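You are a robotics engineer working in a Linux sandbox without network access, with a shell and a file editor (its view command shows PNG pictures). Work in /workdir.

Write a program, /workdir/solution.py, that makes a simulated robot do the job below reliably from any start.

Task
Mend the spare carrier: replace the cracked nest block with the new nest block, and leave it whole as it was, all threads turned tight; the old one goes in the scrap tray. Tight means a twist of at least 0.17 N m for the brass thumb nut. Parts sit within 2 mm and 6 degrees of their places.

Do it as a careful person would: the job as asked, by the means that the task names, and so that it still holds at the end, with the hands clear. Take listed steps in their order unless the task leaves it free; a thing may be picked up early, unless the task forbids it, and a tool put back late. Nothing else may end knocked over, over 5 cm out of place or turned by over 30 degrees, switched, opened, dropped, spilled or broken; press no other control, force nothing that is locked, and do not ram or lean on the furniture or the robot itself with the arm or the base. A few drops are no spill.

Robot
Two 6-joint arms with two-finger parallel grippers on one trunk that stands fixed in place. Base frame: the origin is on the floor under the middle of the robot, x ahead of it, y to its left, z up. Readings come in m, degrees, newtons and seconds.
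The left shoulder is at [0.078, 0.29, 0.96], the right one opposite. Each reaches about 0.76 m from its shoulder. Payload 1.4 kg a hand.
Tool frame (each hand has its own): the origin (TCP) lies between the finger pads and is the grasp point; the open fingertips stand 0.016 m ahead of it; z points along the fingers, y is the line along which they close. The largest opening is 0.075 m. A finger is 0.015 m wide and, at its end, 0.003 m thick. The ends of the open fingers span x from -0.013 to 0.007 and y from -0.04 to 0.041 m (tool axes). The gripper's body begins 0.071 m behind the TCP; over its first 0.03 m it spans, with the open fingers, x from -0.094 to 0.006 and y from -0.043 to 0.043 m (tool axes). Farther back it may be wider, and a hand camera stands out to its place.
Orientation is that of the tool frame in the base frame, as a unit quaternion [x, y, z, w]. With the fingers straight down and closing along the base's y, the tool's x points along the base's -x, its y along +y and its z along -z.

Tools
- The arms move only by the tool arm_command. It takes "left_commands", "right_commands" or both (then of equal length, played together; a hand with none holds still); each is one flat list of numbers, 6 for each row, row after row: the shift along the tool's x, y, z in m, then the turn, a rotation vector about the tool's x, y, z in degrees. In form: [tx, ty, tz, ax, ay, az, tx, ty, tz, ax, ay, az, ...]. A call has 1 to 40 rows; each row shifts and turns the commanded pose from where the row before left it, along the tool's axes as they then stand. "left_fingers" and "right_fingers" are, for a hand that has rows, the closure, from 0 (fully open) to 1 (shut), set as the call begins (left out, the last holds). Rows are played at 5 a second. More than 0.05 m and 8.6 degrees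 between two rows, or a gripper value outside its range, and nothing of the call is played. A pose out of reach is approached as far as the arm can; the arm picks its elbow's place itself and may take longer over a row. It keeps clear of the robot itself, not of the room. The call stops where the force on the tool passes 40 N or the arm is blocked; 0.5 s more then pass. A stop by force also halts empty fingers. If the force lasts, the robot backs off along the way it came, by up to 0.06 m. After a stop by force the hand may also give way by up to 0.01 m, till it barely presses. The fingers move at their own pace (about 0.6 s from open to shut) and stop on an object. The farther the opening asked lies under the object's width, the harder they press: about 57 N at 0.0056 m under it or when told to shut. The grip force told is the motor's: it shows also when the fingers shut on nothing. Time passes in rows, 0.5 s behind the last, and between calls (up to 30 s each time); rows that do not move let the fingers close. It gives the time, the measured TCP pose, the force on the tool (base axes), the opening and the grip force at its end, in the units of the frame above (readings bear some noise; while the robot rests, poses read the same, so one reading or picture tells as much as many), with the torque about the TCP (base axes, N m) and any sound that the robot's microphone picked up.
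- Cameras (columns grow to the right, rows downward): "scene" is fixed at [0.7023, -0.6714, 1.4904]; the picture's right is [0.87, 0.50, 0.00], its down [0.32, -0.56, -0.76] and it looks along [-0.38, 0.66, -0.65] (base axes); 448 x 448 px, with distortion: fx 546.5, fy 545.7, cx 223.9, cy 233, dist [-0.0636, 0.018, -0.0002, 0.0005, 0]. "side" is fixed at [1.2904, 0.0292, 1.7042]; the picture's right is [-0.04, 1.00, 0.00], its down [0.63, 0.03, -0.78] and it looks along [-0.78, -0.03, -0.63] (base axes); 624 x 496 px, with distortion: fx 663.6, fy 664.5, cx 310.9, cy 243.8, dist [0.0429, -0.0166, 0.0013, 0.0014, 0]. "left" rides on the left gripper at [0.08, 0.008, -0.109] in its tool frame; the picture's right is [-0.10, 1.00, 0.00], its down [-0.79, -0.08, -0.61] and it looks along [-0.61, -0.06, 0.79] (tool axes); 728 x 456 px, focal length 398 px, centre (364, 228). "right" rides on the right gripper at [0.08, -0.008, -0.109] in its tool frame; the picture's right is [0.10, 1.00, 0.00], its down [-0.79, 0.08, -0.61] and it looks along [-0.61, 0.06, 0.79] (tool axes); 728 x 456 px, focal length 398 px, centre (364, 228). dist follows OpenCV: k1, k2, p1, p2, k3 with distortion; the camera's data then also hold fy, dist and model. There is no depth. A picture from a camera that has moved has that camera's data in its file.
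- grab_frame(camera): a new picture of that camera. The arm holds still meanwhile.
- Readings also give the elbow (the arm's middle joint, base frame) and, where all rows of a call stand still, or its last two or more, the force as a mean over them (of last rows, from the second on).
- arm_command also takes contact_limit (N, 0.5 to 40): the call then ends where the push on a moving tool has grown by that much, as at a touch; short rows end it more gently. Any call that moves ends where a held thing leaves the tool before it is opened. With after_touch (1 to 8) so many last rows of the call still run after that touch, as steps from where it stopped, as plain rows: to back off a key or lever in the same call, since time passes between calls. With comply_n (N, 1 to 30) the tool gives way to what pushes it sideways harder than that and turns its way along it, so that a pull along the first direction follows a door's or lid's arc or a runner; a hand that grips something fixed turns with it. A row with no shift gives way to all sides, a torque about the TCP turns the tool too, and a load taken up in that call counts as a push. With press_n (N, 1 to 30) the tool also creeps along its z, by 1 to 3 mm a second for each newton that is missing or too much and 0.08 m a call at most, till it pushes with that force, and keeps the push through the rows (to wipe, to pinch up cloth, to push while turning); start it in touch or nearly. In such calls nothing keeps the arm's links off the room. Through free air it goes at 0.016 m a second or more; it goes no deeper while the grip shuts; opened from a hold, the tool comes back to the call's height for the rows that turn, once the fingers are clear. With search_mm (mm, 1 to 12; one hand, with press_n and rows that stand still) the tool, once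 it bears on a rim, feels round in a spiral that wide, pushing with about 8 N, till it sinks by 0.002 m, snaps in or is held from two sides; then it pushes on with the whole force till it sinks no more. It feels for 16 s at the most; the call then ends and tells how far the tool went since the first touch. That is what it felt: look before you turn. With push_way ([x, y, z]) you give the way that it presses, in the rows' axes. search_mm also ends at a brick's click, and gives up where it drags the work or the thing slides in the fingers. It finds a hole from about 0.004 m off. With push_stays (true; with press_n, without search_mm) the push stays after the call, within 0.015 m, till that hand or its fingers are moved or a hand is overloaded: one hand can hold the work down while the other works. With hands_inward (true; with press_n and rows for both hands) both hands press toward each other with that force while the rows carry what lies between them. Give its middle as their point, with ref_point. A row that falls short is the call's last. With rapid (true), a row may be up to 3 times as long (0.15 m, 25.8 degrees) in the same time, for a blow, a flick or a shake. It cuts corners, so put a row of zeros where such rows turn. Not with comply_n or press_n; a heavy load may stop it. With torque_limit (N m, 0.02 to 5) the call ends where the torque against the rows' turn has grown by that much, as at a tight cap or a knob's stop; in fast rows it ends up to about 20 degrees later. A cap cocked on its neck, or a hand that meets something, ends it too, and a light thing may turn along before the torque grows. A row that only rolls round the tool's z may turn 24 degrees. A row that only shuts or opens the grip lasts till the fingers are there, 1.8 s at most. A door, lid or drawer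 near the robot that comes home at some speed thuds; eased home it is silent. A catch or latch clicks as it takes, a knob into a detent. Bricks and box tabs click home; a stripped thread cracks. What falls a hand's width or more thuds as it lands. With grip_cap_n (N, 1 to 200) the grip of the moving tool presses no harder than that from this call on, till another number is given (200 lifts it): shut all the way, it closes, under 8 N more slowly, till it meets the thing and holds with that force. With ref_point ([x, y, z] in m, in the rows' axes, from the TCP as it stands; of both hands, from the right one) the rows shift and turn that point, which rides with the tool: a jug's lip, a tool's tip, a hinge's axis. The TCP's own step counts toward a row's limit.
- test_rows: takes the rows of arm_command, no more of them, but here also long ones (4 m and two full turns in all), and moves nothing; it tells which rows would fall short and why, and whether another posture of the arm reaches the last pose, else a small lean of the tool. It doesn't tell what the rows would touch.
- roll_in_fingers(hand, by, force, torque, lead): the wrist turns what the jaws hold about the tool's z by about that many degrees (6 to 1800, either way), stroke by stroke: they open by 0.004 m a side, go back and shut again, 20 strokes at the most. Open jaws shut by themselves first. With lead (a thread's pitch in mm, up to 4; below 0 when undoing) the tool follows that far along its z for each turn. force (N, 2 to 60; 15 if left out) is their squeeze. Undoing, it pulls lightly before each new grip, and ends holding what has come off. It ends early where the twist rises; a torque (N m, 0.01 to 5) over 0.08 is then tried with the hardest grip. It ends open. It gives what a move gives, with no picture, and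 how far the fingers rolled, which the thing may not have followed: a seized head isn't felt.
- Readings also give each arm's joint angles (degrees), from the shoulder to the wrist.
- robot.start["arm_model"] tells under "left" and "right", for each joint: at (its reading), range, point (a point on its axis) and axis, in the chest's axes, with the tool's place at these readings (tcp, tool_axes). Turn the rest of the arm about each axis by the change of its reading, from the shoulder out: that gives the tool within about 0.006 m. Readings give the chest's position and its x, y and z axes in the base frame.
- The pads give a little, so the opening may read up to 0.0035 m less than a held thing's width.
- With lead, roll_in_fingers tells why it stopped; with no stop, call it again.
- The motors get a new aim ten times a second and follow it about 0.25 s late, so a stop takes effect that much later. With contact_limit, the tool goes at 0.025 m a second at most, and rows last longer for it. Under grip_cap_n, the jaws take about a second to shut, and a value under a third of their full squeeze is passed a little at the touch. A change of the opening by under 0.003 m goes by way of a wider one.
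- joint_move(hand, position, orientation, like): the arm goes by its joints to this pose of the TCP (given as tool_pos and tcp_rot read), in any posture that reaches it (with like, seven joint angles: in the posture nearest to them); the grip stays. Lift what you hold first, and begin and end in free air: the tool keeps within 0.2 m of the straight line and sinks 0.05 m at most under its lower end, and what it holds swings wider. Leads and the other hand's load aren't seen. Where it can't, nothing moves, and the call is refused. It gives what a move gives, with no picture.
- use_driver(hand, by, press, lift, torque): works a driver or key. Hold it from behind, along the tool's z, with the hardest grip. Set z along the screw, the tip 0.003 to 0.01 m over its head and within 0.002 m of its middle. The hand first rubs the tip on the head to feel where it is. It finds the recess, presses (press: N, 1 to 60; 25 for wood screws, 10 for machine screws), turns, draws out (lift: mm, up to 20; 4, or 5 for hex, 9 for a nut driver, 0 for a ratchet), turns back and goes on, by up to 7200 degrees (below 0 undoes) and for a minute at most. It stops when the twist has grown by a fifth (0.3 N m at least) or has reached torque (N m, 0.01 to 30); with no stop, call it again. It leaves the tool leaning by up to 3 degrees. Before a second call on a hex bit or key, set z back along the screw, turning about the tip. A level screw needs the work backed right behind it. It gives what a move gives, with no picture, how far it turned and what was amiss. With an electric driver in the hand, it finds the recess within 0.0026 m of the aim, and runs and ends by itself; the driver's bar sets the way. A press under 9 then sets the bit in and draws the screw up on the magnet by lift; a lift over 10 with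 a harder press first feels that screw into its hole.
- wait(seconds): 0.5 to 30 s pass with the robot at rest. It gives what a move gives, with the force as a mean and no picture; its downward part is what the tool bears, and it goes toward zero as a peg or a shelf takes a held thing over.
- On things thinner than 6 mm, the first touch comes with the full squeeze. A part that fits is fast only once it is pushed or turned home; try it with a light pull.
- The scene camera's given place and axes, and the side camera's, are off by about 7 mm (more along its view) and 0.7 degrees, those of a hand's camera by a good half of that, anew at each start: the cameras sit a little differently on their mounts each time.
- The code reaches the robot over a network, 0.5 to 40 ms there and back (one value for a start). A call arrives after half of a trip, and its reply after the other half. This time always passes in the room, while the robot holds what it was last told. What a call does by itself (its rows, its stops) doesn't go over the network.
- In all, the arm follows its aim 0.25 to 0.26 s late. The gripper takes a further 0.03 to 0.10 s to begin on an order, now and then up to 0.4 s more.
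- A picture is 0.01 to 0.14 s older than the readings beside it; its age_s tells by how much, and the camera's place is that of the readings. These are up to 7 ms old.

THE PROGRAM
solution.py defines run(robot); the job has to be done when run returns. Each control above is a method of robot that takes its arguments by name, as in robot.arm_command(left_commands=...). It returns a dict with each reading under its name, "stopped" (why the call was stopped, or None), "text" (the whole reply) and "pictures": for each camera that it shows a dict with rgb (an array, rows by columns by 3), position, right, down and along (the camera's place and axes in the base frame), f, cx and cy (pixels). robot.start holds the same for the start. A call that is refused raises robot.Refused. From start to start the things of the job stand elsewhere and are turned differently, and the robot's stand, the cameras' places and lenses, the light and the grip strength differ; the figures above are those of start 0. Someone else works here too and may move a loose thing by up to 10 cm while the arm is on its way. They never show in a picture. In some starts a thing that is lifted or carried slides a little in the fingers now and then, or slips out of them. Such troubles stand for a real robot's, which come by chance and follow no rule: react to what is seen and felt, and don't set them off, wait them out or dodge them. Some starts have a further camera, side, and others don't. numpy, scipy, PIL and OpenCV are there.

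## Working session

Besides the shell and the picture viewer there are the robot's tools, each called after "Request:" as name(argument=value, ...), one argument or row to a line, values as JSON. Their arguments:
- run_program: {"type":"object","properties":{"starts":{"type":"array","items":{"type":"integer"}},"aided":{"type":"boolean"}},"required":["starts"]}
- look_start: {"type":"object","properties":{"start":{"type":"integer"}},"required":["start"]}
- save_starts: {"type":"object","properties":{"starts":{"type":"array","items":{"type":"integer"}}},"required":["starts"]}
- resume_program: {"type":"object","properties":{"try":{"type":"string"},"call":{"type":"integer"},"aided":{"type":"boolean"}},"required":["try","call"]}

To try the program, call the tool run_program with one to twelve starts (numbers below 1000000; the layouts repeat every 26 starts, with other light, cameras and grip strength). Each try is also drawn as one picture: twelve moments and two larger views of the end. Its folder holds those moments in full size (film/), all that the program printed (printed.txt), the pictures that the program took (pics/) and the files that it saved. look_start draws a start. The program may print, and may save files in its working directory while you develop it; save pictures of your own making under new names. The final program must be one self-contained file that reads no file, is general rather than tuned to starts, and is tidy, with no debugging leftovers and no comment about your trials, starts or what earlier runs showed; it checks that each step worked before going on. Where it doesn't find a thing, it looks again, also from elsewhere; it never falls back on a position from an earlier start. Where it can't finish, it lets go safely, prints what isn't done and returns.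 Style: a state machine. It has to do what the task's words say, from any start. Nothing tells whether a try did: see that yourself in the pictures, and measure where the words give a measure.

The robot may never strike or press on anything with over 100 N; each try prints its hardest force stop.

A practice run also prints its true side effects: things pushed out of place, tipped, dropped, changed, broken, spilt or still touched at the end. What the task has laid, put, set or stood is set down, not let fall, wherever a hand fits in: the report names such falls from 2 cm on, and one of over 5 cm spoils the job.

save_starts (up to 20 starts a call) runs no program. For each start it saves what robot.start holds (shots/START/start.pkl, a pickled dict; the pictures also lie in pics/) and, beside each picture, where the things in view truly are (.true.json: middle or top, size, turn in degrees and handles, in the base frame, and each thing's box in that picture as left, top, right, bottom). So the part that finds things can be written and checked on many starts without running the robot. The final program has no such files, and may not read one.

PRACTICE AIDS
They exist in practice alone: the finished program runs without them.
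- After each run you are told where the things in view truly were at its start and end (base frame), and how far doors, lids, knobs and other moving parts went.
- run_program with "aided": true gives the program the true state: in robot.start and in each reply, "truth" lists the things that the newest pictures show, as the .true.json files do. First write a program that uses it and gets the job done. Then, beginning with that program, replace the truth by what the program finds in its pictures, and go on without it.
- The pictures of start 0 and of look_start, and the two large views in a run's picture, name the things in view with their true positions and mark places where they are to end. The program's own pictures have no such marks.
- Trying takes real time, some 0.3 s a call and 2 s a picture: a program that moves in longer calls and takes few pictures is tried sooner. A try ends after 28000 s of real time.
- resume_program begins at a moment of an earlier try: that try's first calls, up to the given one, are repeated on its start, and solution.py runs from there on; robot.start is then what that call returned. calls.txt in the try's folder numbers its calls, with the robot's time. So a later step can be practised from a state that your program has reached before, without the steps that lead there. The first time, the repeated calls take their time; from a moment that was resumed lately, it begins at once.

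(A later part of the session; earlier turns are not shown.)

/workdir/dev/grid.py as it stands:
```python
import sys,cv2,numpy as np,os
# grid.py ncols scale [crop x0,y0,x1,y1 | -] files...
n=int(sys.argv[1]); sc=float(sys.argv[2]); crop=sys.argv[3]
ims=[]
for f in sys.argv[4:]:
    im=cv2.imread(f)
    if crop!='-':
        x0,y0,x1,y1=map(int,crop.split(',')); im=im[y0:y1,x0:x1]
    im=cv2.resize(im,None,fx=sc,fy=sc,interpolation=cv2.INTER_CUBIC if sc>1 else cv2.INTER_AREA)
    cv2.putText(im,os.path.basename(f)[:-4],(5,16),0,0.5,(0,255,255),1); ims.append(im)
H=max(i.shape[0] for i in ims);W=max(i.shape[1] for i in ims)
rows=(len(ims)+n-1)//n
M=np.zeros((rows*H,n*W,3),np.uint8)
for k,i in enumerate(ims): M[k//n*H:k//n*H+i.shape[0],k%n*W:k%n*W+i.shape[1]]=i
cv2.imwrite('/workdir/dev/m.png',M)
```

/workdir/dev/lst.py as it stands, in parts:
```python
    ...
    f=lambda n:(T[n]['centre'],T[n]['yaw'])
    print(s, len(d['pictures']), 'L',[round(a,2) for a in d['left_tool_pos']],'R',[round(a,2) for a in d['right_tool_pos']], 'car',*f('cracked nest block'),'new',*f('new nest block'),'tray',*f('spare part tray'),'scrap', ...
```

View /workdir/dev/m.png

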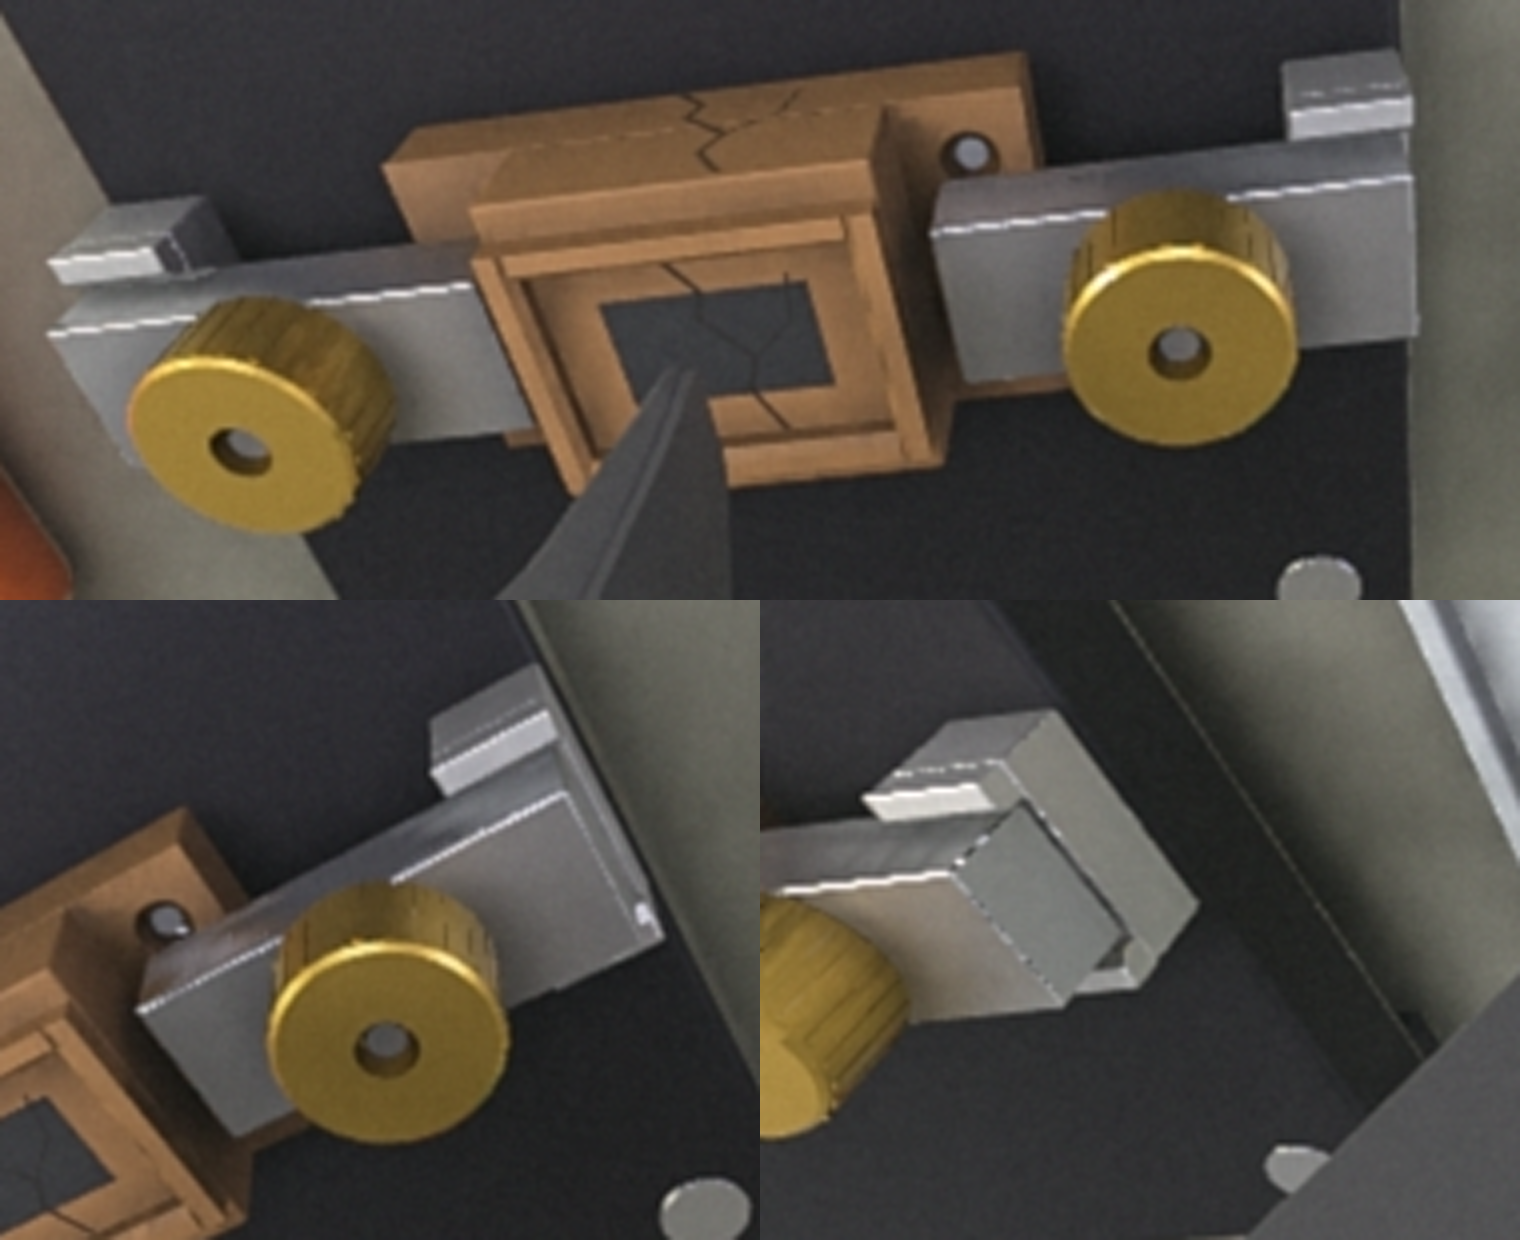

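```bash
cd /workdir; cat > dev/kin.py <<'E'
import numpy as np
from scipy.spatial.transform import Rotation as Rot
DOWN = Rot.from_quat([0,1,0,0]).as_matrix()
def rotv(v): return Rot.from_rotvec(v).as_matrix()
def logr(R): return Rot.from_matrix(R).as_rotvec()
def rz(d): return rotv([0,0,np.radians(d)])
J=[0,1,3,4,5,6]
class Kin:
    def __init__(s,start,hand):
        m=start['arm_model'][hand]; c=np.array(start['chest position'])
        s.q0=np.radians(np.array(m['at'])[J]); s.lim=np.radians(np.array(m['range'])[J])
        s.pt=np.array(m['point'])[J]+c; s.ax=np.array(m['axis'])[J]; s.ax/=np.linalg.norm(s.ax,axis=1)[:,None]
        s.p0=np.array(m['tcp'])+c; s.R0=Rot.from_matrix(np.array(m['tool_axes']).T).as_matrix()
    def fk(s,q):
        R=np.eye(3);t=np.zeros(3);P=[];A=[]
        for i in range(6):
            P.append(R@s.pt[i]+t);A.append(R@s.ax[i])
            Ri=rotv(s.ax[i]*(q[i]-s.q0[i])); t=t+R@(s.pt[i]-Ri@s.pt[i]); R=R@Ri
        p=R@s.p0+t; P=np.array(P);A=np.array(A)
        return p,R@s.R0,np.vstack([np.cross(A,p-P).T,A.T])
    def ik(s,p,R,q=None):
        if q is None:
            q=s.q0.copy(); q[1:5]=np.radians([45,60,75,90])
        q=q.copy()
        for it in range(60):
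            pp,RR,Jm=s.fk(q); e=np.r_[p-pp,logr(R@RR.T)]
            if np.abs(e).max()<1e-5: return q
            d=np.linalg.solve(Jm.T@Jm+1e-5*np.eye(6),Jm.T@e); d*=min(1,0.3/np.abs(d).max()); q+=d
        return None
if __name__=='__main__':
    import pickle
    st=pickle.load(open('/workdir/shots/0/start.pkl','rb')); k=Kin(st,'left')
    for tilt in (0,3,6,10,15,20,30):
        out=[]
        for z in (0.815,0.835,0.85,0.87,0.89,0.91,0.93,0.96,1.0):
            best=0
            for r in np.arange(0.3,0.75,0.004):
                q=k.ik(np.array([0.06+r,0.3,z]),rotv([0,-np.radians(tilt),0])@DOWN)
                if q is not None and (q>k.lim[:,0]).all() and (q<k.lim[:,1]).all(): best=r
                elif best: break
            out.append((z,round(float(best),3)))
        print(tilt,out)
E
python3 dev/kin.py
cat > solution.py <<'E'
import sys; sys.path.append('/workdir/dev')
import numpy as np
from kin import *
def pose(r,h): return np.array(r[h+'_tool_pos']), Rot.from_quat(r[h+'_tcp_rot']).as_matrix()
def rows_to(p,R,p2,R2,step=0.03,ang=7):
    dr=logr(R.T@R2)
    n=int(max(1,np.ceil(np.linalg.norm(p2-p)/step),np.ceil(np.degrees(np.linalg.norm(dr))/ang)))
    out=[];Rc=R
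    for i in range(n):
        out+=list(Rc.T@((p2-p)/n))+list(np.degrees(dr/n)); Rc=Rc@rotv(dr/n)
    return [float(a) for a in out]
def run(robot):
    r=robot.start
    T=np.array([0.44,0.09,0.9])
    def rep(tag):
        p,R=pose(r,'left')
        print(tag,np.round((p-T)*1000,1),np.round(np.degrees(logr(R@DOWN.T)),2),r['stopped'],r['left_contact_force'],r['left_moment'],r['left_joint angles'],r['clock'])
    def do(rows,tag='',**k):
        nonlocal r
        r=robot.arm_command(left_commands=[float(a) for a in rows],**k); rep(tag)
    p,R=pose(r,'left')
    do(rows_to(p,R,T,DOWN),'go')
    for i in range(3): do([0]*6,'zero')
    r=robot.wait(seconds=3); rep('wait')
    for ax in range(3):
        for sg in (1,-1,-1,1):
            for i in range(5):
                v=np.zeros(6); v[ax]=sg*0.001
                do(v,f'ax{ax} {sg}')
    for ax in (3,4,5):
        for sg in (1,-1):
            for i in range(4):
                v=np.zeros(6); v[ax]=sg*0.5
                do(v,f'ax{ax} {sg}')
E
```

```text
0 [(0.815, 0.48), (0.835, 0.476), (0.85, 0.472), (0.87, 0.464), (0.89, 0.456), (0.91, 0.444), (0.93, 0.432), (0.96, 0.404), (1.0, 0.352)]
3 [(0.815, 0.492), (0.835, 0.488), (0.85, 0.484), (0.87, 0.48), (0.89, 0.472), (0.91, 0.46), (0.93, 0.448), (0.96, 0.424), (1.0, 0.38)]
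6 [(0.815, 0.508), (0.835, 0.5), (0.85, 0.496), (0.87, 0.492), (0.89, 0.484), (0.91, 0.476), (0.93, 0.464), (0.96, 0.444), (1.0, 0.404)]
10 [(0.815, 0.524), (0.835, 0.52), (0.85, 0.516), (0.87, 0.508), (0.89, 0.504), (0.91, 0.496), (0.93, 0.484), (0.96, 0.468), (1.0, 0.432)]
15 [(0.815, 0.544), (0.835, 0.54), (0.85, 0.536), (0.87, 0.532), (0.89, 0.524), (0.91, 0.516), (0.93, 0.508), (0.96, 0.492), (1.0, 0.464)]
20 [(0.815, 0.568), (0.835, 0.56), (0.85, 0.56), (0.87, 0.552), (0.89, 0.544), (0.91, 0.54), (0.93, 0.528), (0.96, 0.516), (1.0, 0.492)]
30 [(0.815, 0.608), (0.835, 0.604), (0.85, 0.604), (0.87, 0.596), (0.89, 0.592), (0.91, 0.584), (0.93, 0.576), (0.96, 0.564), (1.0, 0.54)]
```

Request:
run_program(
  starts=[0],
)

```text
start 0: the program ran to its end; ended at 69 s after 89 calls; force stops 0; side effects: none; picture: runs/004_start0/film.png
truly, at the start (base frame, m): new nest block middle [0.453, 0.225, 0.819], turned 176.0 degrees; strap clamp middle [0.468, 0.062, 0.838], turned -90.0 degrees; strap clamp middle [0.468, -0.042, 0.838], turned -90.0 degrees; brass thumb nut middle [0.468, 0.062, 0.851], turned -90.0 degrees; brass thumb nut middle [0.468, -0.042, 0.851], turned -90.0 degrees; cracked nest block middle [0.468, 0.01, 0.836], turned -90.0 degrees; scrap tray top [0.468, -0.2, 0.804], turned -90.0 degrees; spare part tray middle [0.458, 0.194, 0.804], turned -94.0 degrees; spare carrier middle [0.468, 0.01, 0.828], turned -90.0 degrees; scrap tray middle [0.468, -0.2, 0.816], turned -90.0 degrees; emergency stop button middle [0.66, 0.228, 0.881], slid to 0.0 (shut 0.0, open 0.007); feed button middle [0.644, 0.295, 0.855], slid to -0.0 (shut 0.0, open 0.003); return button middle [0.644, 0.348, 0.855], slid to -0.0 (shut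 0.0, open 0.003); green pass box middle [0.68, 0.125, 0.817], turned -88.0 degrees; timer dial middle [0.644, -0.08, 0.859], turned to -60.0 degrees (shut -60.0, open 60.0)
truly, at the end (base frame, m): new nest block middle [0.453, 0.225, 0.819], turned 176.0 degrees; strap clamp middle [0.468, 0.062, 0.838], turned -90.0 degrees; strap clamp middle [0.468, -0.042, 0.838], turned -90.0 degrees; brass thumb nut middle [0.468, 0.062, 0.851], turned -90.0 degrees; brass thumb nut middle [0.468, -0.042, 0.851], turned -90.0 degrees; cracked nest block middle [0.468, 0.01, 0.836], turned -90.0 degrees; scrap tray top [0.468, -0.2, 0.804], turned -90.0 degrees; spare carrier middle [0.468, 0.01, 0.828], turned -90.0 degrees; spare part tray middle [0.458, 0.194, 0.804], turned -94.0 degrees; green pass box middle [0.68, 0.125, 0.817], turned -88.0 degrees; emergency stop button middle [0.66, 0.228, 0.881], slid to 0.0 (shut 0.0, open 0.007); red reject box middle [0.684, 0.025, 0.817], turned -93.0 degrees; timer dial middle [0.644, -0.08, 0.859], turned to -60.0 degrees (shut -60.0, open 60.0); feed button middle [0.644, 0.295, 0.855], slid to -0.0 (shut 0.0, open 0.003); scrap tray middle [0.468, -0.2, 0.816], turned -90.0 degrees; return button middle [0.644, 0.348, 0.855], slid to -0.0 (shut 0.0, open 0.003)
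truly, parts that move: emergency stop button slides from 0 (shut) to 7 (open) mm: 0 at the start, 0 to 0 on the way, 0 at the end; feed button slides from 0 (shut) to 3 (open) mm: -0 at the start, -0 to -0 on the way, -0 at the end; return button slides from 0 (shut) to 3 (open) mm: -0 at the start, -0 to -0 on the way, -0 at the end; timer dial turns from -60 (shut) to 60 (open) degrees: -60 at the start, -60 to -60 on the way, -60 at the end; start button slides from 0 (shut) to 3 (open) mm: -0 at the start, -0 to -0 on the way, -0 at the end
 0.  ] None [-6.0, 1.6, -3.3] [-0.02, -0.08, 0.02] [26.2, 49.5, 0.0, 53.6, 77.4, 88.8, 26.2] 55.8
ax3 -1 [-2.6 -1.6 -4.1] [-0.69  0.69 -0.11] None [-4.6, 2.3, -2.3] [-0.08, -0.02, -0.01] [26.3, 49.5, 0.0, 53.3, 77.6, 89.0, 26.2] 56.5
ax3 -1 [-2.3 -1.1 -3.9] [-0.69  0.69 -0.11] None [-3.9, 1.8, -1.9] [-0.06, -0.01, -0.01] [26.3, 49.5, 0.0, 53.2, 77.6, 89.1, 26.2] 57.3
ax4 1 [ 0.1 -1.7  3.4] [-0.8   0.11 -0.11] None [-7.4, 4.3, -2.8] [-0.08, -0.02, 0.04] [26.3, 49.6, 0.0, 51.3, 78.8, 89.3, 26.2] 58.0
ax4 1 [-0.3 -1.9  6.3] [-0.8   0.11 -0.11] None [-8.7, 5.0, -2.1] [-0.11, -0.01, 0.0] [26.3, 49.6, 0.0, 50.6, 79.5, 89.3, 26.2] 58.7
ax4 1 [-0.2 -1.2  6.4] [-0.69  0.34  0.  ] None [-11.1, 4.8, -2.5] [-0.02, -0.05, 0.01] [26.2, 49.9, 0.0, 50.2, 79.9, 89.2, 26.2] 59.4
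ax4 1 [ 1.2 -1.6  5.8] [-0.46  1.03  0.  ] None [-10.1, 5.5, -2.7] [0.01, -0.07, 0.03] [26.2, 51.4, 0.0, 47.7, 81.6, 89.2, 26.2] 60.2
ax4 -1 [ 0.4 -1.5  6.1] [-0.34  1.15  0.  ] None [1.4, -1.4, 1.7] [0.04, 0.01, 0.04] [26.2, 51.3, 0.0, 47.8, 81.7, 89.2, 26.2] 60.9
ax4 -1 [ 0.4 -1.6  6. ] [-0.34  1.15  0.  ] None [3.0, -1.8, 1.9] [-0.03, 0.09, 0.02] [26.2, 51.3, 0.0, 47.8, 81.7, 89.2, 26.2] 61.6
ax4 -1 [-1.2 -1.1 -2.5] [-0.11  1.49  0.  ] None [8.2, -3.8, 2.5] [0.01, 0.08, -0.02] [26.3, 51.2, 0.0, 49.9, 80.1, 89.2, 26.2] 62.5
ax4 -1 [-3.3  0.  -7.9] [ 0.34  1.83 -0.11] None [9.2, -4.6, 0.8] [-0.04, 0.13, -0.06] [26.4, 51.2, 0.0, 51.4, 79.2, 89.5, 26.2] 63.2
ax5 1 [-3.  -0.1 -8. ] [ 0.46  1.72 -0.23] None [6.5, -3.5, -0.5] [-0.04, 0.1, 0.0] [26.4, 51.2, 0.0, 51.4, 79.2, 89.7, 26.2] 63.9
ax5 1 [-2.4 -0.1 -8.2] [ 0.46  1.49 -0.23] None [9.1, -5.2, 0.6] [-0.02, 0.05, 0.05] [26.4, 51.1, 0.0, 51.4, 79.0, 89.7, 26.2] 64.6
ax5 1 [-2.1  0.8 -8.2] [ 0.46  1.6  -0.69] None [3.3, -1.7, 0.0] [-0.01, 0.03, 0.07] [26.3, 51.2, 0.0, 51.4, 79.0, 89.7, 25.6] 65.4
ax5 1 [-2.4  0.7 -8.1] [ 0.46  1.6  -1.26] None [1.1, -1.2, -1.2] [-0.02, 0.03, 0.0] [26.4, 51.2, 0.0, 51.4, 79.0, 89.7, 25.2] 66.1
ax5 -1 [-2.4  0.7 -8.1] [ 0.46  1.6  -1.26] None [0.9, -0.5, -0.1] [-0.06, 0.05, 0.06] [26.4, 51.2, 0.0, 51.4, 79.0, 89.7, 25.2] 66.8
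ax5 -1 [-2.3  0.8 -8. ] [ 0.46  1.6  -1.15] None [2.8, -1.0, -1.5] [-0.03, 0.05, -0.05] [26.4, 51.2, 0.0, 51.4, 79.0, 89.7, 25.2] 67.5
ax5 -1 [-2.1  0.9 -7.9] [ 0.46  1.49 -1.03] None [4.3, -2.4, 0.1] [-0.03, 0.08, -0.04] [26.3, 51.1, 0.0, 51.4, 79.0, 89.7, 25.3] 68.3
ax5 -1 [-1.9  0.9 -7.9] [ 0.46  1.49 -0.46] None [5.2, -2.3, 0.5] [0.0, 0.04, -0.04] [26.3, 51.1, 0.0, 51.4, 79.0, 89.7, 25.7] 69.0
```

```bash
cd /workdir; head -66 runs/004_start0/printed.txt | sed 's/ None / /; s/0.0, //' | cut -c1-150
```

```text
go [-3.7 -4.4  3. ] [-0.34  0.11 -0.23] [-8.8, 3.1, -3.6] [-0.02, 0.04, 0.06] [26.9, 49.0, 52.4, 78.5, 89.7, 26.7] 1.9
zero [-2.9 -4.6  3.9] [-0.34 -0.11 -0.23] [-9.4, 3.9, -1.9] [-0.07, -0.03, 0.04] [26.9, 49.1, 52.1, 78.5, 89.7, 26.7] 2.7
zero [-2.8 -4.6  3.9] [-0.34 -0.11 -0.23] [-8.4, 3.7, -2.1] [-0.01, 0.01, 0.04] [26.9, 49.1, 52.1, 78.5, 89.7, 26.7] 3.4
zero [-2.7 -4.6  3.9] [-0.46 -0.23 -0.23] [-8.6, 3.9, -1.5] [-0.08, -0.02, 0.08] [26.9, 49.1, 52.1, 78.5, 89.7, 26.7] 4.1
wait [-2.4 -4.4  3.9] [-0.46 -0.23 -0.23] [-8.3, 2.7, -2.4] [-0.04, -0.07, 0.03] [26.9, 49.1, 52.0, 78.5, 89.7, 26.7] 7.7
ax0 1 [-2.4 -4.2  4.1] [-0.46 -0.23 -0.23] [-6.1, 2.3, -0.1] [-0.01, 0.05, 0.03] [26.8, 49.1, 52.0, 78.5, 89.7, 26.6] 8.4
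ax0 1 [-2.3 -4.1  4.2] [-0.46 -0.34 -0.23] [0.4, -1.2, 0.2] [-0.03, 0.01, 0.06] [26.8, 49.1, 52.1, 78.4, 89.7, 26.6] 9.1
ax0 1 [-4.7 -2.8  1.4] [-0.23  0.34 -0.23] [5.2, -3.0, 1.6] [0.02, 0.09, 0.03] [26.8, 49.0, 52.9, 78.4, 89.7, 26.6] 9.8
ax0 1 [-7.3 -1.6 -2.7] [ 0.11  1.03 -0.23] [6.2, -3.8, 1.0] [0.02, 0.06, 0.05] [26.8, 49.0, 54.0, 78.0, 89.7, 26.6] 10.6
ax0 1 [-7.4 -1.3 -3.9] [ 0.23  1.03 -0.23] [7.6, -4.3, 1.0] [0.05, 0.08, 0.05] [26.8, 48.9, 54.3, 77.7, 89.7, 26.6] 11.3
ax0 -1 [-7.2 -1.4 -3.9] [ 0.11  1.03 -0.23] [4.3, -2.6, 1.1] [0.01, 0.07, 0.02] [26.8, 48.9, 54.3, 77.7, 89.7, 26.6] 12.0
ax0 -1 [-7.3 -1.3 -4. ] [ 0.23  1.03 -0.23] [-0.8, 0.4, -0.5] [-0.01, 0.03, 0.05] [26.8, 49.0, 54.2, 77.7, 89.7, 26.6] 12.8
ax0 -1 [-7.3 -1.4 -3.9] [ 0.23  1.03 -0.23] [-5.0, 2.0, -2.8] [0.03, 0.01, 0.03] [26.8, 49.0, 54.2, 77.8, 89.7, 26.6] 13.5
ax0 -1 [-7.1 -1.2 -3.9] [ 0.23  1.03 -0.23] [-3.8, 1.9, -1.5] [-0.05, 0.03, 0.04] [26.8, 49.0, 54.2, 77.8, 89.7, 26.6] 14.2
ax0 -1 [-4.8 -2.5 -1.3] [-0.11  0.34 -0.23] [-7.0, 2.9, -2.6] [-0.06, -0.03, 0.03] [26.8, 49.0, 53.5, 77.8, 89.7, 26.6] 14.9
ax0 -1 [-2.2 -3.2  0.8] [-0.46 -0.11 -0.23] [-8.1, 3.8, -2.7] [-0.05, -0.04, 0.05] [26.7, 49.1, 52.8, 77.9, 89.7, 26.5] 15.7
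ax0 -1 [-1.1 -2.5  3. ] [-0.46 -0.34 -0.23] [-8.4, 3.7, -1.6] [-0.08, -0.04, 0.02] [26.6, 49.1, 52.3, 78.2, 89.7, 26.4] 16.5
ax0 -1 [ 0.9 -3.2  6.1] [-0.69 -0.69 -0.23] [-10.4, 4.3, -2.1] [-0.06, -0.04, 0.0] [26.6, 49.1, 51.4, 78.5, 89.7, 26.4] 17.2
ax0 -1 [ 1.3 -3.4  5.9] [-0.69 -0.69 -0.23] [-11.1, 4.6, -2.0] [-0.07, -0.06, 0.03] [26.5, 49.3, 51.0, 78.7, 89.7, 26.4] 17.9
ax0 -1 [ 2.4 -3.5  6.1] [-0.69 -0.69 -0.11] [-11.0, 4.7, -1.9] [-0.04, -0.03, 0.01] [26.5, 49.6, 50.5, 78.9, 89.7, 26.4] 18.7
ax0 1 [ 2.4 -3.5  6.1] [-0.69 -0.8  -0.11] [-3.6, 1.4, 0.6] [-0.06, 0.05, -0.02] [26.5, 49.6, 50.6, 78.8, 89.7, 26.4] 19.4
ax0 1 [ 2.3 -3.5  6.1] [-0.69 -0.8  -0.11] [-3.2, 2.2, 0.3] [-0.03, -0.03] [26.5, 49.6, 0.0, 50.6, 78.8, 89.7, 26.4] 20.1
ax0 1 [ 1.8 -3.3  5.4] [-0.57 -0.57 -0.11] [3.3, -2.1, 1.9] [-0.04, -0.03, -0.02] [26.5, 49.6, 50.8, 78.8, 89.7, 26.4] 20.9
ax0 1 [ 0.8 -2.8  4.4] [-0.46 -0.34 -0.11] [2.8, -1.8, 2.2] [-0.04, 0.04, -0.01] [26.5, 49.5, 51.1, 78.8, 89.7, 26.4] 21.6
ax0 1 [ 0.7 -2.7  4.3] [-0.46 -0.34 -0.11] [2.7, -1.2, 2.6] [0.04, -0.03] [26.5, 49.5, 0.0, 51.1, 78.8, 89.7, 26.4] 22.3
ax1 1 [-2.1 -1.   1.4] [-0.23  0.34 -0.11] [4.7, -3.2, 2.2] [0.02, 0.05, 0.05] [26.5, 49.5, 52.0, 78.7, 89.7, 26.4] 23.0
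ax1 1 [-2.1 -0.9  1.4] [-0.23  0.34 -0.11] [4.1, -3.9, 2.1] [0.02, 0.07, 0.01] [26.5, 49.5, 52.0, 78.7, 89.7, 26.4] 23.8
ax1 1 [-3.7 -0.2 -1.4] [ 0.    0.69 -0.11] [5.7, -3.2, 1.5] [-0.01, 0.04, 0.0] [26.5, 49.5, 52.7, 78.4, 89.7, 26.4] 24.5
ax1 1 [-2.4  1.6 -1.5] [0.   0.69 0.23] [3.0, -2.1, 0.4] [0.02, 0.08, 0.03] [26.2, 49.5, 52.7, 78.4, 89.7, 26.4] 25.2
ax1 1 [-2.5  1.8 -2. ] [0.   0.69 0.23] [6.2, -4.2, 1.4] [-0.03, 0.06, 0.04] [26.2, 49.5, 52.9, 78.3, 89.7, 26.4] 26.0
ax1 -1 [-2.4  1.8 -2.1] [0.   0.69 0.23] [6.6, -4.9, 2.0] [-0.01, 0.06, 0.04] [26.2, 49.5, 52.9, 78.3, 89.7, 26.4] 26.7
ax1 -1 [-2.2  1.6 -2.2] [0.   0.69 0.23] [6.1, -3.6, 1.3] [0.08, 0.04] [26.2, 49.5, 0.0, 52.9, 78.2, 89.7, 26.4] 27.4
ax1 -1 [-2.2  1.6 -2.3] [0.   0.69 0.23] [0.8, -0.9, 0.1] [-0.01, 0.03, 0.04] [26.2, 49.5, 52.9, 78.2, 89.7, 26.4] 28.1
ax1 -1 [-1.9  1.1 -1.8] [0.   0.57 0.23] [-6.8, 3.2, -2.6] [-0.02, 0.02, 0.01] [26.2, 49.5, 52.7, 78.3, 89.7, 26.4] 28.9
ax1 -1 [-2.1  0.7 -1.7] [0.   0.57 0.11] [-6.0, 2.7, -2.6] [-0.03, -0.03, -0.02] [26.3, 49.5, 52.7, 78.3, 89.7, 26.4] 29.6
ax1 -1 [-1.7  0.3 -0.8] [-0.11  0.34  0.11] [-6.2, 3.3, -3.9] [-0.01, 0.01, -0.03] [26.3, 49.5, 52.5, 78.3, 89.7, 26.4] 30.3
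ax1 -1 [-0.5 -1.4  0.7] [-0.34  0.    0.  ] [-7.5, 4.4, -2.2] [-0.03, -0.03, -0.03] [26.4, 49.6, 52.0, 78.4, 89.7, 26.4] 31.1
ax1 -1 [-0.5 -1.6  0.8] [-0.34  0.    0.  ] [-8.2, 4.3, -1.8] [-0.09, -0.05, -0.03] [26.4, 49.6, 51.9, 78.4, 89.7, 26.4] 31.8
ax1 -1 [ 0.8 -2.4  3.3] [-0.46 -0.23  0.  ] [-9.3, 4.4, -2.0] [-0.04, -0.04, -0.07] [26.5, 49.6, 51.3, 78.7, 89.7, 26.4] 32.5
ax1 -1 [ 0.8 -2.5  3.3] [-0.46 -0.23  0.  ] [-7.9, 5.2, -2.6] [-0.02, -0.05, -0.05] [26.5, 49.6, 51.3, 78.6, 89.7, 26.5] 33.2
ax1 1 [ 0.9 -2.7  3.4] [-0.46 -0.46  0.  ] [-1.5, 1.2, 0.5] [-0.05, -0.01, -0.07] [26.5, 49.6, 51.3, 78.6, 89.7, 26.5] 34.0
ax1 1 [ 1.  -2.5  3.4] [-0.46 -0.46  0.11] [-1.3, 0.1, -0.6] [-0.01, -0.02, -0.02] [26.5, 49.6, 51.3, 78.6, 89.7, 26.5] 34.7
ax1 1 [ 1.  -2.5  3.3] [-0.46 -0.46  0.11] [-1.8, -0.4, -0.2] [-0.02, -0.02, -0.04] [26.5, 49.6, 51.3, 78.6, 89.7, 26.5] 35.4
ax1 1 [ 1.3 -1.9  3.3] [-0.46 -0.46  0.11] [-0.5, -0.4, 0.3] [-0.03, -0.01, 0.0] [26.4, 49.6, 51.3, 78.6, 89.7, 26.5] 36.1
ax1 1 [ 1.5 -1.6  3.4] [-0.46 -0.34  0.23] [-0.3, -0.3, 0.4] [-0.02, -0.04, -0.03] [26.3, 49.6, 51.3, 78.6, 89.7, 26.5] 36.9
ax2 1 [ 1.  -0.9  2.3] [-0.46 -0.23  0.23] [4.2, -2.2, 1.5] [-0.02, 0.1, 0.01] [26.3, 49.5, 51.6, 78.5, 89.7, 26.5] 37.6
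ax2 1 [-0.2 -0.6  1. ] [-0.34  0.    0.23] [4.8, -2.1, 1.7] [-0.05, 0.1, -0.03] [26.3, 49.5, 51.9, 78.5, 89.7, 26.5] 38.3
ax2 1 [-0.2 -0.3  0.4] [-0.23  0.11  0.23] [5.0, -2.6, 2.9] [-0.04, 0.09, -0.01] [26.3, 49.5, 52.1, 78.4, 89.7, 26.5] 39.1
ax2 1 [-0.4 -0.1 -0.1] [-0.23  0.11  0.23] [5.1, -3.2, 2.2] [0.01, 0.05, -0.01] [26.3, 49.5, 52.3, 78.2, 89.7, 26.5] 39.8
ax2 1 [-0.3 -0.4 -0.3] [-0.23  0.11  0.23] [2.3, -1.4, 1.8] [0.02, 0.06, 0.0] [26.3, 49.5, 52.3, 78.2, 89.7, 26.5] 40.5
ax2 -1 [-0.6 -0.9 -0.7] [-0.23  0.11  0.23] [2.6, -1.5, 2.6] [0.02, 0.08, 0.01] [26.4, 49.5, 52.3, 78.2, 89.7, 26.5] 41.2
ax2 -1 [-0.4 -0.4 -0.7] [-0.23  0.11  0.23] [3.2, -2.2, 2.0] [-0.02, 0.05, -0.01] [26.3, 49.5, 52.3, 78.2, 89.7, 26.5] 42.0
ax2 -1 [-0.5 -0.5 -0.7] [-0.23  0.11  0.23] [0.1, -0.5, -0.1] [-0.02, 0.02, -0.02] [26.3, 49.6, 52.3, 78.2, 89.7, 26.5] 42.7
ax2 -1 [-0.6 -0.5 -0.7] [-0.23  0.11  0.23] [-1.9, 0.8, -0.2] [-0.03, 0.02, 0.01] [26.3, 49.6, 52.3, 78.2, 89.7, 26.5] 43.4
ax2 -1 [-0.6 -0.4 -0.6] [-0.23  0.11  0.23] [-3.3, 1.7, -1.4] [-0.05, 0.02, 0.0] [26.3, 49.6, 52.2, 78.3, 89.7, 26.5] 44.2
ax2 -1 [-0.7 -0.4 -0.5] [-0.23  0.11  0.23] [-4.3, 2.6, -1.5] [-0.05, -0.09, -0.01] [26.3, 49.6, 52.2, 78.3, 89.7, 26.5] 44.9
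ax2 -1 [-0.8 -0.3 -0.2] [-0.23  0.11  0.23] [-5.8, 2.1, -1.4] [-0.03, -0.05, 0.0] [26.3, 49.6, 52.2, 78.4, 89.7, 26.5] 45.6
ax2 -1 [-1.4 -0.1  0.1] [-0.11  0.34  0.23] [-6.0, 2.8, -3.8] [-0.04, -0.06, -0.01] [26.3, 49.6, 52.2, 78.6, 89.7, 26.5] 46.3
ax2 -1 [-0.3 -0.4  2.7] [-0.23  0.23  0.23] [-7.4, 3.1, -2.0] [-0.06, -0.04, 0.01] [26.3, 49.6, 51.5, 78.9, 89.7, 26.5] 47.1
ax2 -1 [-1.   0.1  3.3] [-0.23  0.34  0.23] [-6.1, 2.5, -3.7] [-0.07, -0.05, 0.03] [26.3, 49.6, 51.4, 79.2, 89.7, 26.5] 47.8
ax2 1 [-0.9  0.   3.3] [-0.23  0.23  0.23] [-1.6, 1.5, -0.3] [-0.05, 0.02] [26.3, 49.6, 0.0, 51.4, 79.2, 89.7, 26.5] 48.5
ax2 1 [-0.9  0.   3.3] [-0.23  0.23  0.23] [-0.8, 1.1, -1.1] [0.01, 0.04] [26.3, 49.6, 0.0, 51.4, 79.1, 89.7, 26.5] 49.2
ax2 1 [-0.8 -0.1  3.3] [-0.23  0.23  0.23] [0.5, -0.3] [-0.01, 0.04, -0.01] [26.3, 49.6, 0.0, 51.4, 79.1, 89.7, 26.5] 50.0
ax2 1 [-0.7 -0.1  3.2] [-0.23  0.23  0.23] [1.1, 0.7, -0.4] [-0.07, 0.07, -0.02] [26.3, 49.6, 51.4, 79.1, 89.7, 26.5] 50.7
ax2 1 [-0.7 -0.1  3.1] [-0.23  0.23  0.23] [2.1, -1.2, 1.6] [-0.03, 0.07, -0.01] [26.3, 49.6, 51.4, 79.1, 89.7, 26.5] 51.4
ax3 1 [-1.1  0.6  0. ] [-0.23  0.46  0.34] [5.9, -3.1, 2.0] [0.02, 0.05, 0.01] [26.2, 49.5, 52.3, 78.4, 89.7, 26.5] 52.2
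```

```bash
cd /workdir; cat > dev/lib.py <<'E'
import numpy as np, pickle
from kin import *
np.set_printoptions(suppress=True,linewidth=200)
class Rec:
    """records calls"""
    def __init__(s,robot): s.r=robot; s.log=[]; s.start=robot.start; s.Refused=robot.Refused
    def __getattr__(s,n):
        f=getattr(s.r,n)
        def g(**k):
            r=f(**k); s.log.append((n,k,{a:b for a,b in r.items() if a!='pictures'})); return r
        return g
    def save(s): pickle.dump(({a:b for a,b in s.start.items() if a!='pictures'},s.log),open('log.pkl','wb'))
def pose(r,h): return np.array(r[h+'_tool_pos']), Rot.from_quat(r[h+'_tcp_rot']).as_matrix()
def rows_to(p,R,p2,R2,step=0.03,ang=7):
    dr=logr(R.T@R2)
    n=int(max(1,np.ceil(np.linalg.norm(p2-p)/step),np.ceil(np.degrees(np.linalg.norm(dr))/ang)))
    out=[];Rc=R
    for i in range(n):
        out+=list(Rc.T@((p2-p)/n))+list(np.degrees(dr/n)); Rc=Rc@rotv(dr/n)
    return [float(a) for a in out]
def ori(yaw,lean=0,az=0):
    """lean: fingers point toward azimuth az by lean degrees"""
    return rotv(np.radians(lean)*np.array([np.sin(np.radians(az)),-np.cos(np.radians(az)),0]))@rz(yaw)@DOWN
E
cat > solution.py <<'E'
import sys; sys.path.append('/workdir/dev')
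from lib import *
def run(robot):
    robot=Rec(robot); r=robot.start; h='left'
    k=Kin(r,h); cp,cR=pose(r,h)
    c=np.array([t for t in r['truth'] if t['name']=='cracked nest block'][0]['centre'])
    cmds=[]
    def go(p,R,f=None):
        nonlocal cp,cR,r
        q=k.ik(p,R)
        if q is None or (q<k.lim[:,0]+.02).any() or (q>k.lim[:,1]-.02).any(): print('skip',q); return False
        kw={} if f is None else {h+'_fingers':f}
        r=robot.arm_command(**{h+'_commands':rows_to(cp,cR,p,R)+[0]*6},**kw); cp,cR=p,R
        pp,RR=pose(r,h); cmds.append((len(robot.log)-1,p,R))
        print(len(robot.log),np.round((pp-p)*1e3,1),np.round(np.degrees(logr(RR@R.T)),1),r['stopped'],'reach' in r['text'],r[h+'_joint angles'])
        return True
    for d,yaw,lean,az in [((0,0,.12),0,0,0),((-.03,0,.08),0,0,0),((0,0,.06),0,0,0),((0,0,.06),0,15,180),((0,0,.06),0,15,0),((0,0,.06),-30,0,0),((0,0,.06),-60,0,0),((0,0,.06),-90,0,0),((0,0,.12),-90,0,0),((0,0,.06),-90,20,90),((0,0,.06),-90,20,-90),((0,-.052,.05),-90,0,0),((0,.052,.05),-90,0,0),((0,0,.06),-120,0,0),((0,0,.06),-145,0,0),((0,0,.06),-60,0,0),((0,0,.06),30,0,0),((0,0,.06),60,0,0),((0,0,.06),75,0,0),((0,.052,.05),45,0,0),((0,.052,.05),0,0,0),((0,-.052,.05),0,0,0),((0,0,.1),0,0,0)]:
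        if go(c+d,ori(yaw,lean,az)): robot.grab_frame(camera=h)
    for f in (0.3,0.6,0.8,1.0):
        go(c+(0,0.15,.1),ori(0),f); robot.grab_frame(camera=h)
    robot.save(); pickle.dump(cmds,open('cmds.pkl','wb'))
E
```

```text
(no output)
```

Request:
run_program(
  starts=[1],
  aided=true,
)

```text
start 1: the program ran to its end; ended at 35 s after 50 calls; force stops 0; side effects: none; picture: runs/005_start1/film.png
truly, at the start (base frame, m): new nest block middle [0.364, 0.239, 0.819], turned 179.0 degrees; strap clamp middle [0.368, 0.112, 0.838], turned -90.0 degrees; strap clamp middle [0.368, 0.008, 0.838], turned -90.0 degrees; brass thumb nut middle [0.368, 0.112, 0.851], turned -90.0 degrees; brass thumb nut middle [0.368, 0.008, 0.851], turned -90.0 degrees; cracked nest block middle [0.368, 0.06, 0.836], turned -90.0 degrees; scrap tray top [0.368, -0.15, 0.804], turned -90.0 degrees; scrap tray middle [0.368, -0.15, 0.816], turned -90.0 degrees; spare carrier middle [0.368, 0.06, 0.828], turned -90.0 degrees; spare part tray middle [0.382, 0.284, 0.804], turned -91.0 degrees; timer dial middle [0.544, -0.03, 0.859], turned to -60.0 degrees (shut -60.0, open 60.0); emergency stop button middle [0.56, 0.278, 0.881], slid to 0.0 (shut 0.0, open 0.007); start button middle [0.542, -0.125, 0.853], slid to -0.0 (shut 0.0, open 0.003); feed button middle [0.544, 0.345, 0.855], slid to -0.0 (shut 0.0, open 0.003); green pass box middle [0.58, 0.175, 0.817], turned -88.0 degrees; return button middle [0.544, 0.398, 0.855], slid to -0.0 (shut 0.0, open 0.003)
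truly, at the end (base frame, m): new nest block middle [0.364, 0.239, 0.819], turned 179.0 degrees; strap clamp middle [0.303, 0.069, 0.838], turned 18.0 degrees; strap clamp middle [0.402, 0.1, 0.838], turned 18.0 degrees; brass thumb nut middle [0.303, 0.069, 0.851], turned 21.0 degrees; brass thumb nut middle [0.402, 0.1, 0.851], turned 33.0 degrees; cracked nest block middle [0.352, 0.084, 0.836], turned 17.0 degrees; scrap tray top [0.368, -0.15, 0.804], turned -90.0 degrees; spare part tray middle [0.382, 0.284, 0.804], turned -91.0 degrees; spare carrier middle [0.352, 0.084, 0.828], turned 18.0 degrees; emergency stop button middle [0.56, 0.278, 0.881], slid to 0.0 (shut 0.0, open 0.007); feed button middle [0.544, 0.345, 0.855], slid to -0.0 (shut 0.0, open 0.003); scrap tray middle [0.368, -0.15, 0.816], turned -90.0 degrees; green pass box middle [0.58, 0.175, 0.817], turned -88.0 degrees; return button middle [0.544, 0.398, 0.855], slid to -0.0 (shut 0.0, open 0.003); red reject box middle [0.584, 0.075, 0.817], turned -93.0 degrees; nest switch middle [0.595, 0.4, 0.861], turned to 0.0 degrees (shut 0.0, open 90.0)
truly, parts that move: timer dial turns from -60 (shut) to 60 (open) degrees: -60 at the start, -60 to -60 on the way, -60 at the end; emergency stop button slides from 0 (shut) to 7 (open) mm: 0 at the start, 0 to 0 on the way, 0 at the end; start button slides from 0 (shut) to 3 (open) mm: -0 at the start, -0 to -0 on the way, -0 at the end; feed button slides from 0 (shut) to 3 (open) mm: -0 at the start, -0 to -0 on the way, -0 at the end; return button slides from 0 (shut) to 3 (open) mm: -0 at the start, -0 to -0 on the way, -0 at the end; nest switch turns from 0 (shut) to 90 (open) degrees: 0 at the start, 0 to 0 on the way, 0 at the end
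1 [-2.2  3.5  4.4] [ 0.  -0.6 -0.5] None False [34.3, 34.5, 0.0, 63.9, 81.1, 90.4, 33.7]
3 [ 3.   5.3 -1.1] [ 1.8  1.9 -0.6] None True [36.0, 32.5, 0.0, 77.9, 72.3, 90.3, 35.5]
5 [ 1.5  2.2 11.1] [ 0.3 -0.1  0.5] None False [34.0, 36.2, 0.0, 73.5, 70.5, 90.4, 34.4]
skip [0.5475058  0.89122788 0.95462429 1.52082986 1.43564355 0.53215538]
7 [4.4 1.6 2.3] [ 0.4  1.3 -0.3] None False [37.2, 26.1, 0.0, 90.1, 53.0, 98.5, 36.0]
9 [ 5.   2.  11.3] [-0.2 -1.2  0.8] None False [36.6, 37.5, 0.0, 71.0, 70.4, 90.6, 7.4]
11 [ 6.   3.7 12. ] [-0.2 -0.8 26. ] None True [36.9, 38.1, 0.0, 70.0, 71.3, 90.5, 2.9]
13 [ 6.2  3.9 12. ] [-0.4 -0.8 55.6] None True [36.9, 38.1, 0.0, 70.0, 71.3, 90.5, 2.5]
15 [  6.2   3.9 -48. ] [-0.4 -0.8 55.6] None True [36.9, 38.1, 0.0, 70.0, 71.3, 90.5, 2.4]
skip [ 0.83205747  0.88948473  0.99238115  1.52275257  1.80322019 -0.70795619]
17 [ -8.8  13.4 -42.4] [ 4.   1.7 53.2] None False [37.3, 23.1, 0.0, 105.5, 35.6, 90.4, 0.3]
19 [  1.9  56.5 -27.8] [11.6  6.4 51.5] None False [37.2, 54.6, 0.0, 56.1, 82.2, 89.6, -1.2]
21 [-10.8 -38.  -45.4] [-6.  -2.8 53.3] None False [37.2, 31.9, 0.0, 95.3, 46.6, 89.9, 0.4]
23 [-16.4  19.3 -51.4] [-1.3 -0.  73.2] None True [38.1, 34.4, 0.0, 90.7, 53.7, 89.8, -8.7]
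25 [-16.6  20.1 -51.5] [-1.1  0.2 97.7] None True [38.1, 34.5, 0.0, 90.7, 53.9, 89.8, -9.3]
27 [-22.4  16.2 -50.2] [-0.1  0.5 86.9] None False [31.9, 30.2, 0.0, 97.5, 52.3, 89.5, 58.7]
29 [-25.6  16.1 -50. ] [-0.4  1.1 47.7] None True [31.2, 22.6, 0.0, 109.0, 48.6, 88.9, 108.9]
31 [-25.6  16.2 -50. ] [-0.7  0.9 17.7] None True [31.2, 22.6, 0.0, 109.0, 48.6, 88.9, 108.9]
33 [-25.5  16.3 -50. ] [-0.8  0.8  2.7] None True [31.2, 22.6, 0.0, 109.1, 48.6, 88.9, 108.9]
35 [-22.6 -18.3 -41.2] [-8.3 -0.3  9.8] None False [25.5, 21.6, 0.0, 112.4, 41.4, 83.1, 80.6]
37 [ -4.9  -3.1 -42.3] [-7.2 -3.9 14.8] None False [25.8, 25.6, 0.0, 105.0, 42.1, 86.0, 40.9]
39 [ -2.7  58.2 -43.5] [ 3.6  0.9 12.1] None False [33.6, 39.6, 0.0, 83.1, 60.3, 92.1, 45.8]
41 [-10.2  17.9 -60.5] [-0.1 -0.1 12.7] None False [32.0, 31.6, 0.0, 88.0, 60.3, 90.0, 44.7]
43 [-46.5  18.  -60.8] [ 0.3  0.9 13.1] None False [11.6, 14.1, 0.0, 113.4, 53.6, 90.1, 24.7]
45 [-46.3  18.3 -60.8] [ 0.3  0.9 12.9] None False [11.5, 14.0, 0.0, 113.4, 53.6, 90.0, 24.3]
47 [-46.9  18.1 -60.7] [ 0.3  0.8 12.9] None False [11.6, 13.9, 0.0, 113.6, 53.5, 90.0, 24.3]
49 [-46.   17.8 -60.9] [ 0.2  0.7 12.7] None False [11.6, 13.8, 0.0, 113.6, 53.3, 90.0, 24.3]
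```

```bash
cd /workdir; python3 - <<'E'
import pickle
st,log=pickle.load(open('runs/005_start1/log.pkl','rb'))
for i,(n,k,r) in enumerate(log):
    for l in r['text'].split('\n'):
        if 'reach' in l or 'allow' in l: print(i+1,l)
print(log[2][2].keys())
E
cd runs/005_start1/pics; ls *left.png; python3 /workdir/dev/grid.py 3 0.8 - 002_left.png 004_left.png 006_left.png 008_left.png 010_left.png 012_left.png
```

```text
1 left joints allow a turn about the tool's z of: [20.0, -80.0]
3 left hand out of reach, approached as far as the arm can: row 2 (row 2: the arm would meet the other arm; short by 0.01 m and 0.0 degrees)
3 left joints allow a turn about the tool's z of: [0.0, -80.0]
5 left joints allow a turn about the tool's z of: [30.0, -80.0]
7 left joints allow a turn about the tool's z of: [0.0, -80.0]
9 left joints allow a turn about the tool's z of: [0.0, -110.0]
11 left hand out of reach, approached as far as the arm can: row 2 (row 2: the arm would meet the other arm; short by 0.001 m and 6.0 degrees)
11 left joints allow a turn about the tool's z of: [0.0, -120.0]
13 left hand out of reach, approached as far as the arm can: row 1 (row 1: the arm would meet the other arm; short by 0.001 m and 6.0 degrees)
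13 left joints allow a turn about the tool's z of: [0.0, -120.0]
15 left hand out of reach, approached as far as the arm can: row 1 (row 1: the arm would meet the other arm; short by 0.019 m and 0.0 degrees)
15 left joints allow a turn about the tool's z of: [0.0, -120.0]
17 left joints allow a turn about the tool's z of: [40.0, -120.0]
19 left joints allow a turn about the tool's z of: [40.0, -120.0]
21 left joints allow a turn about the tool's z of: [20.0, -120.0]
23 left hand out of reach, approached as far as the arm can: row 3 (row 3: the arm would meet the other arm; short by 0.008 m and 5.0 degrees)
23 left joints allow a turn about the tool's z of: [0.0, -130.0]
25 left hand out of reach, approached as far as the arm can: row 1 (row 1: the arm would meet the other arm; short by 0.001 m and 6.0 degrees)
25 left joints allow a turn about the tool's z of: [0.0, -130.0]
27 left joints allow a turn about the tool's z of: [80.0, -50.0]
29 left hand out of reach, approached as far as the arm can: row 8 (row 8: joint 6 at its end (1 is at the shoulder); short by 0.001 m and 5.0 degrees)
29 left joints allow a turn about the tool's z of: [130.0, 0.0]
31 left hand out of reach, approached as far as the arm can: row 1 (row 1: joint 6 at its end (1 is at the shoulder); short by 0.001 m and 6.0 degrees)
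31 left joints allow a turn about the tool's z of: [130.0, 0.0]
33 left hand out of reach, approached as far as the arm can: row 1 (row 1: joint 6 at its end (1 is at the shoulder); short by 0.002 m and 5.0 degrees)
33 left joints allow a turn about the tool's z of: [140.0, 0.0]
35 left joints allow a turn about the tool's z of: [210.0, -30.0]
37 left joints allow a turn about the tool's z of: [160.0, -80.0]
39 left joints allow a turn about the tool's z of: [30.0, -70.0]
41 left joints allow a turn about the tool's z of: [70.0, -70.0]
43 left joints allow a turn about the tool's z of: [150.0, -90.0]
45 left joints allow a turn about the tool's z of: [150.0, -90.0]
47 left joints allow a turn about the tool's z of: [150.0, -90.0]
49 left joints allow a turn about the tool's z of: [150.0, -90.0]
dict_keys(['stopped', 'text', 'clock', 'left_tool_pos', 'left_tcp_rot', 'left_contact_force', 'left_moment', 'left_opening', 'left_finger_force', 'left_joint angles', 'left_elbow', 'left hand out of reach, approached as far as the arm can', 'right_tool_pos', 'right_tcp_rot', 'right_contact_force', 'right_moment', 'right_opening', 'right_finger_force', 'right_joint angles', 'right_elbow', "left joints allow a turn about the tool's z of", 'chest position', 'chest axes', 'truth'])
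000_left.png
002_left.png
004_left.png
006_left.png
009_left.png
011_left.png
013_left.png
015_left.png
017_left.png
020_left.png
022_left.png
024_left.png
026_left.png
028_left.png
031_left.png
033_left.png
035_left.png
037_left.png
040_left.png
042_left.png
044_left.png
047_left.png
049_left.png
051_left.png
053_left.png
056_left.png[ WARN:0@0.052] global loadsave.cpp:275 findDecoder imread_('008_left.png'): can't open/read file: check file path/integrity
Traceback (most recent call last):
  File "/workdir/dev/grid.py", line 9, in <module>
    im=cv2.resize(im,None,fx=sc,fy=sc,interpolation=cv2.INTER_CUBIC if sc>1 else cv2.INTER_AREA)
cv2.error: OpenCV(4.12.0) /io/opencv/modules/imgproc/src/resize.cpp:4208: error: (-215:Assertion failed) !ssize.empty() in function 'resize'
```

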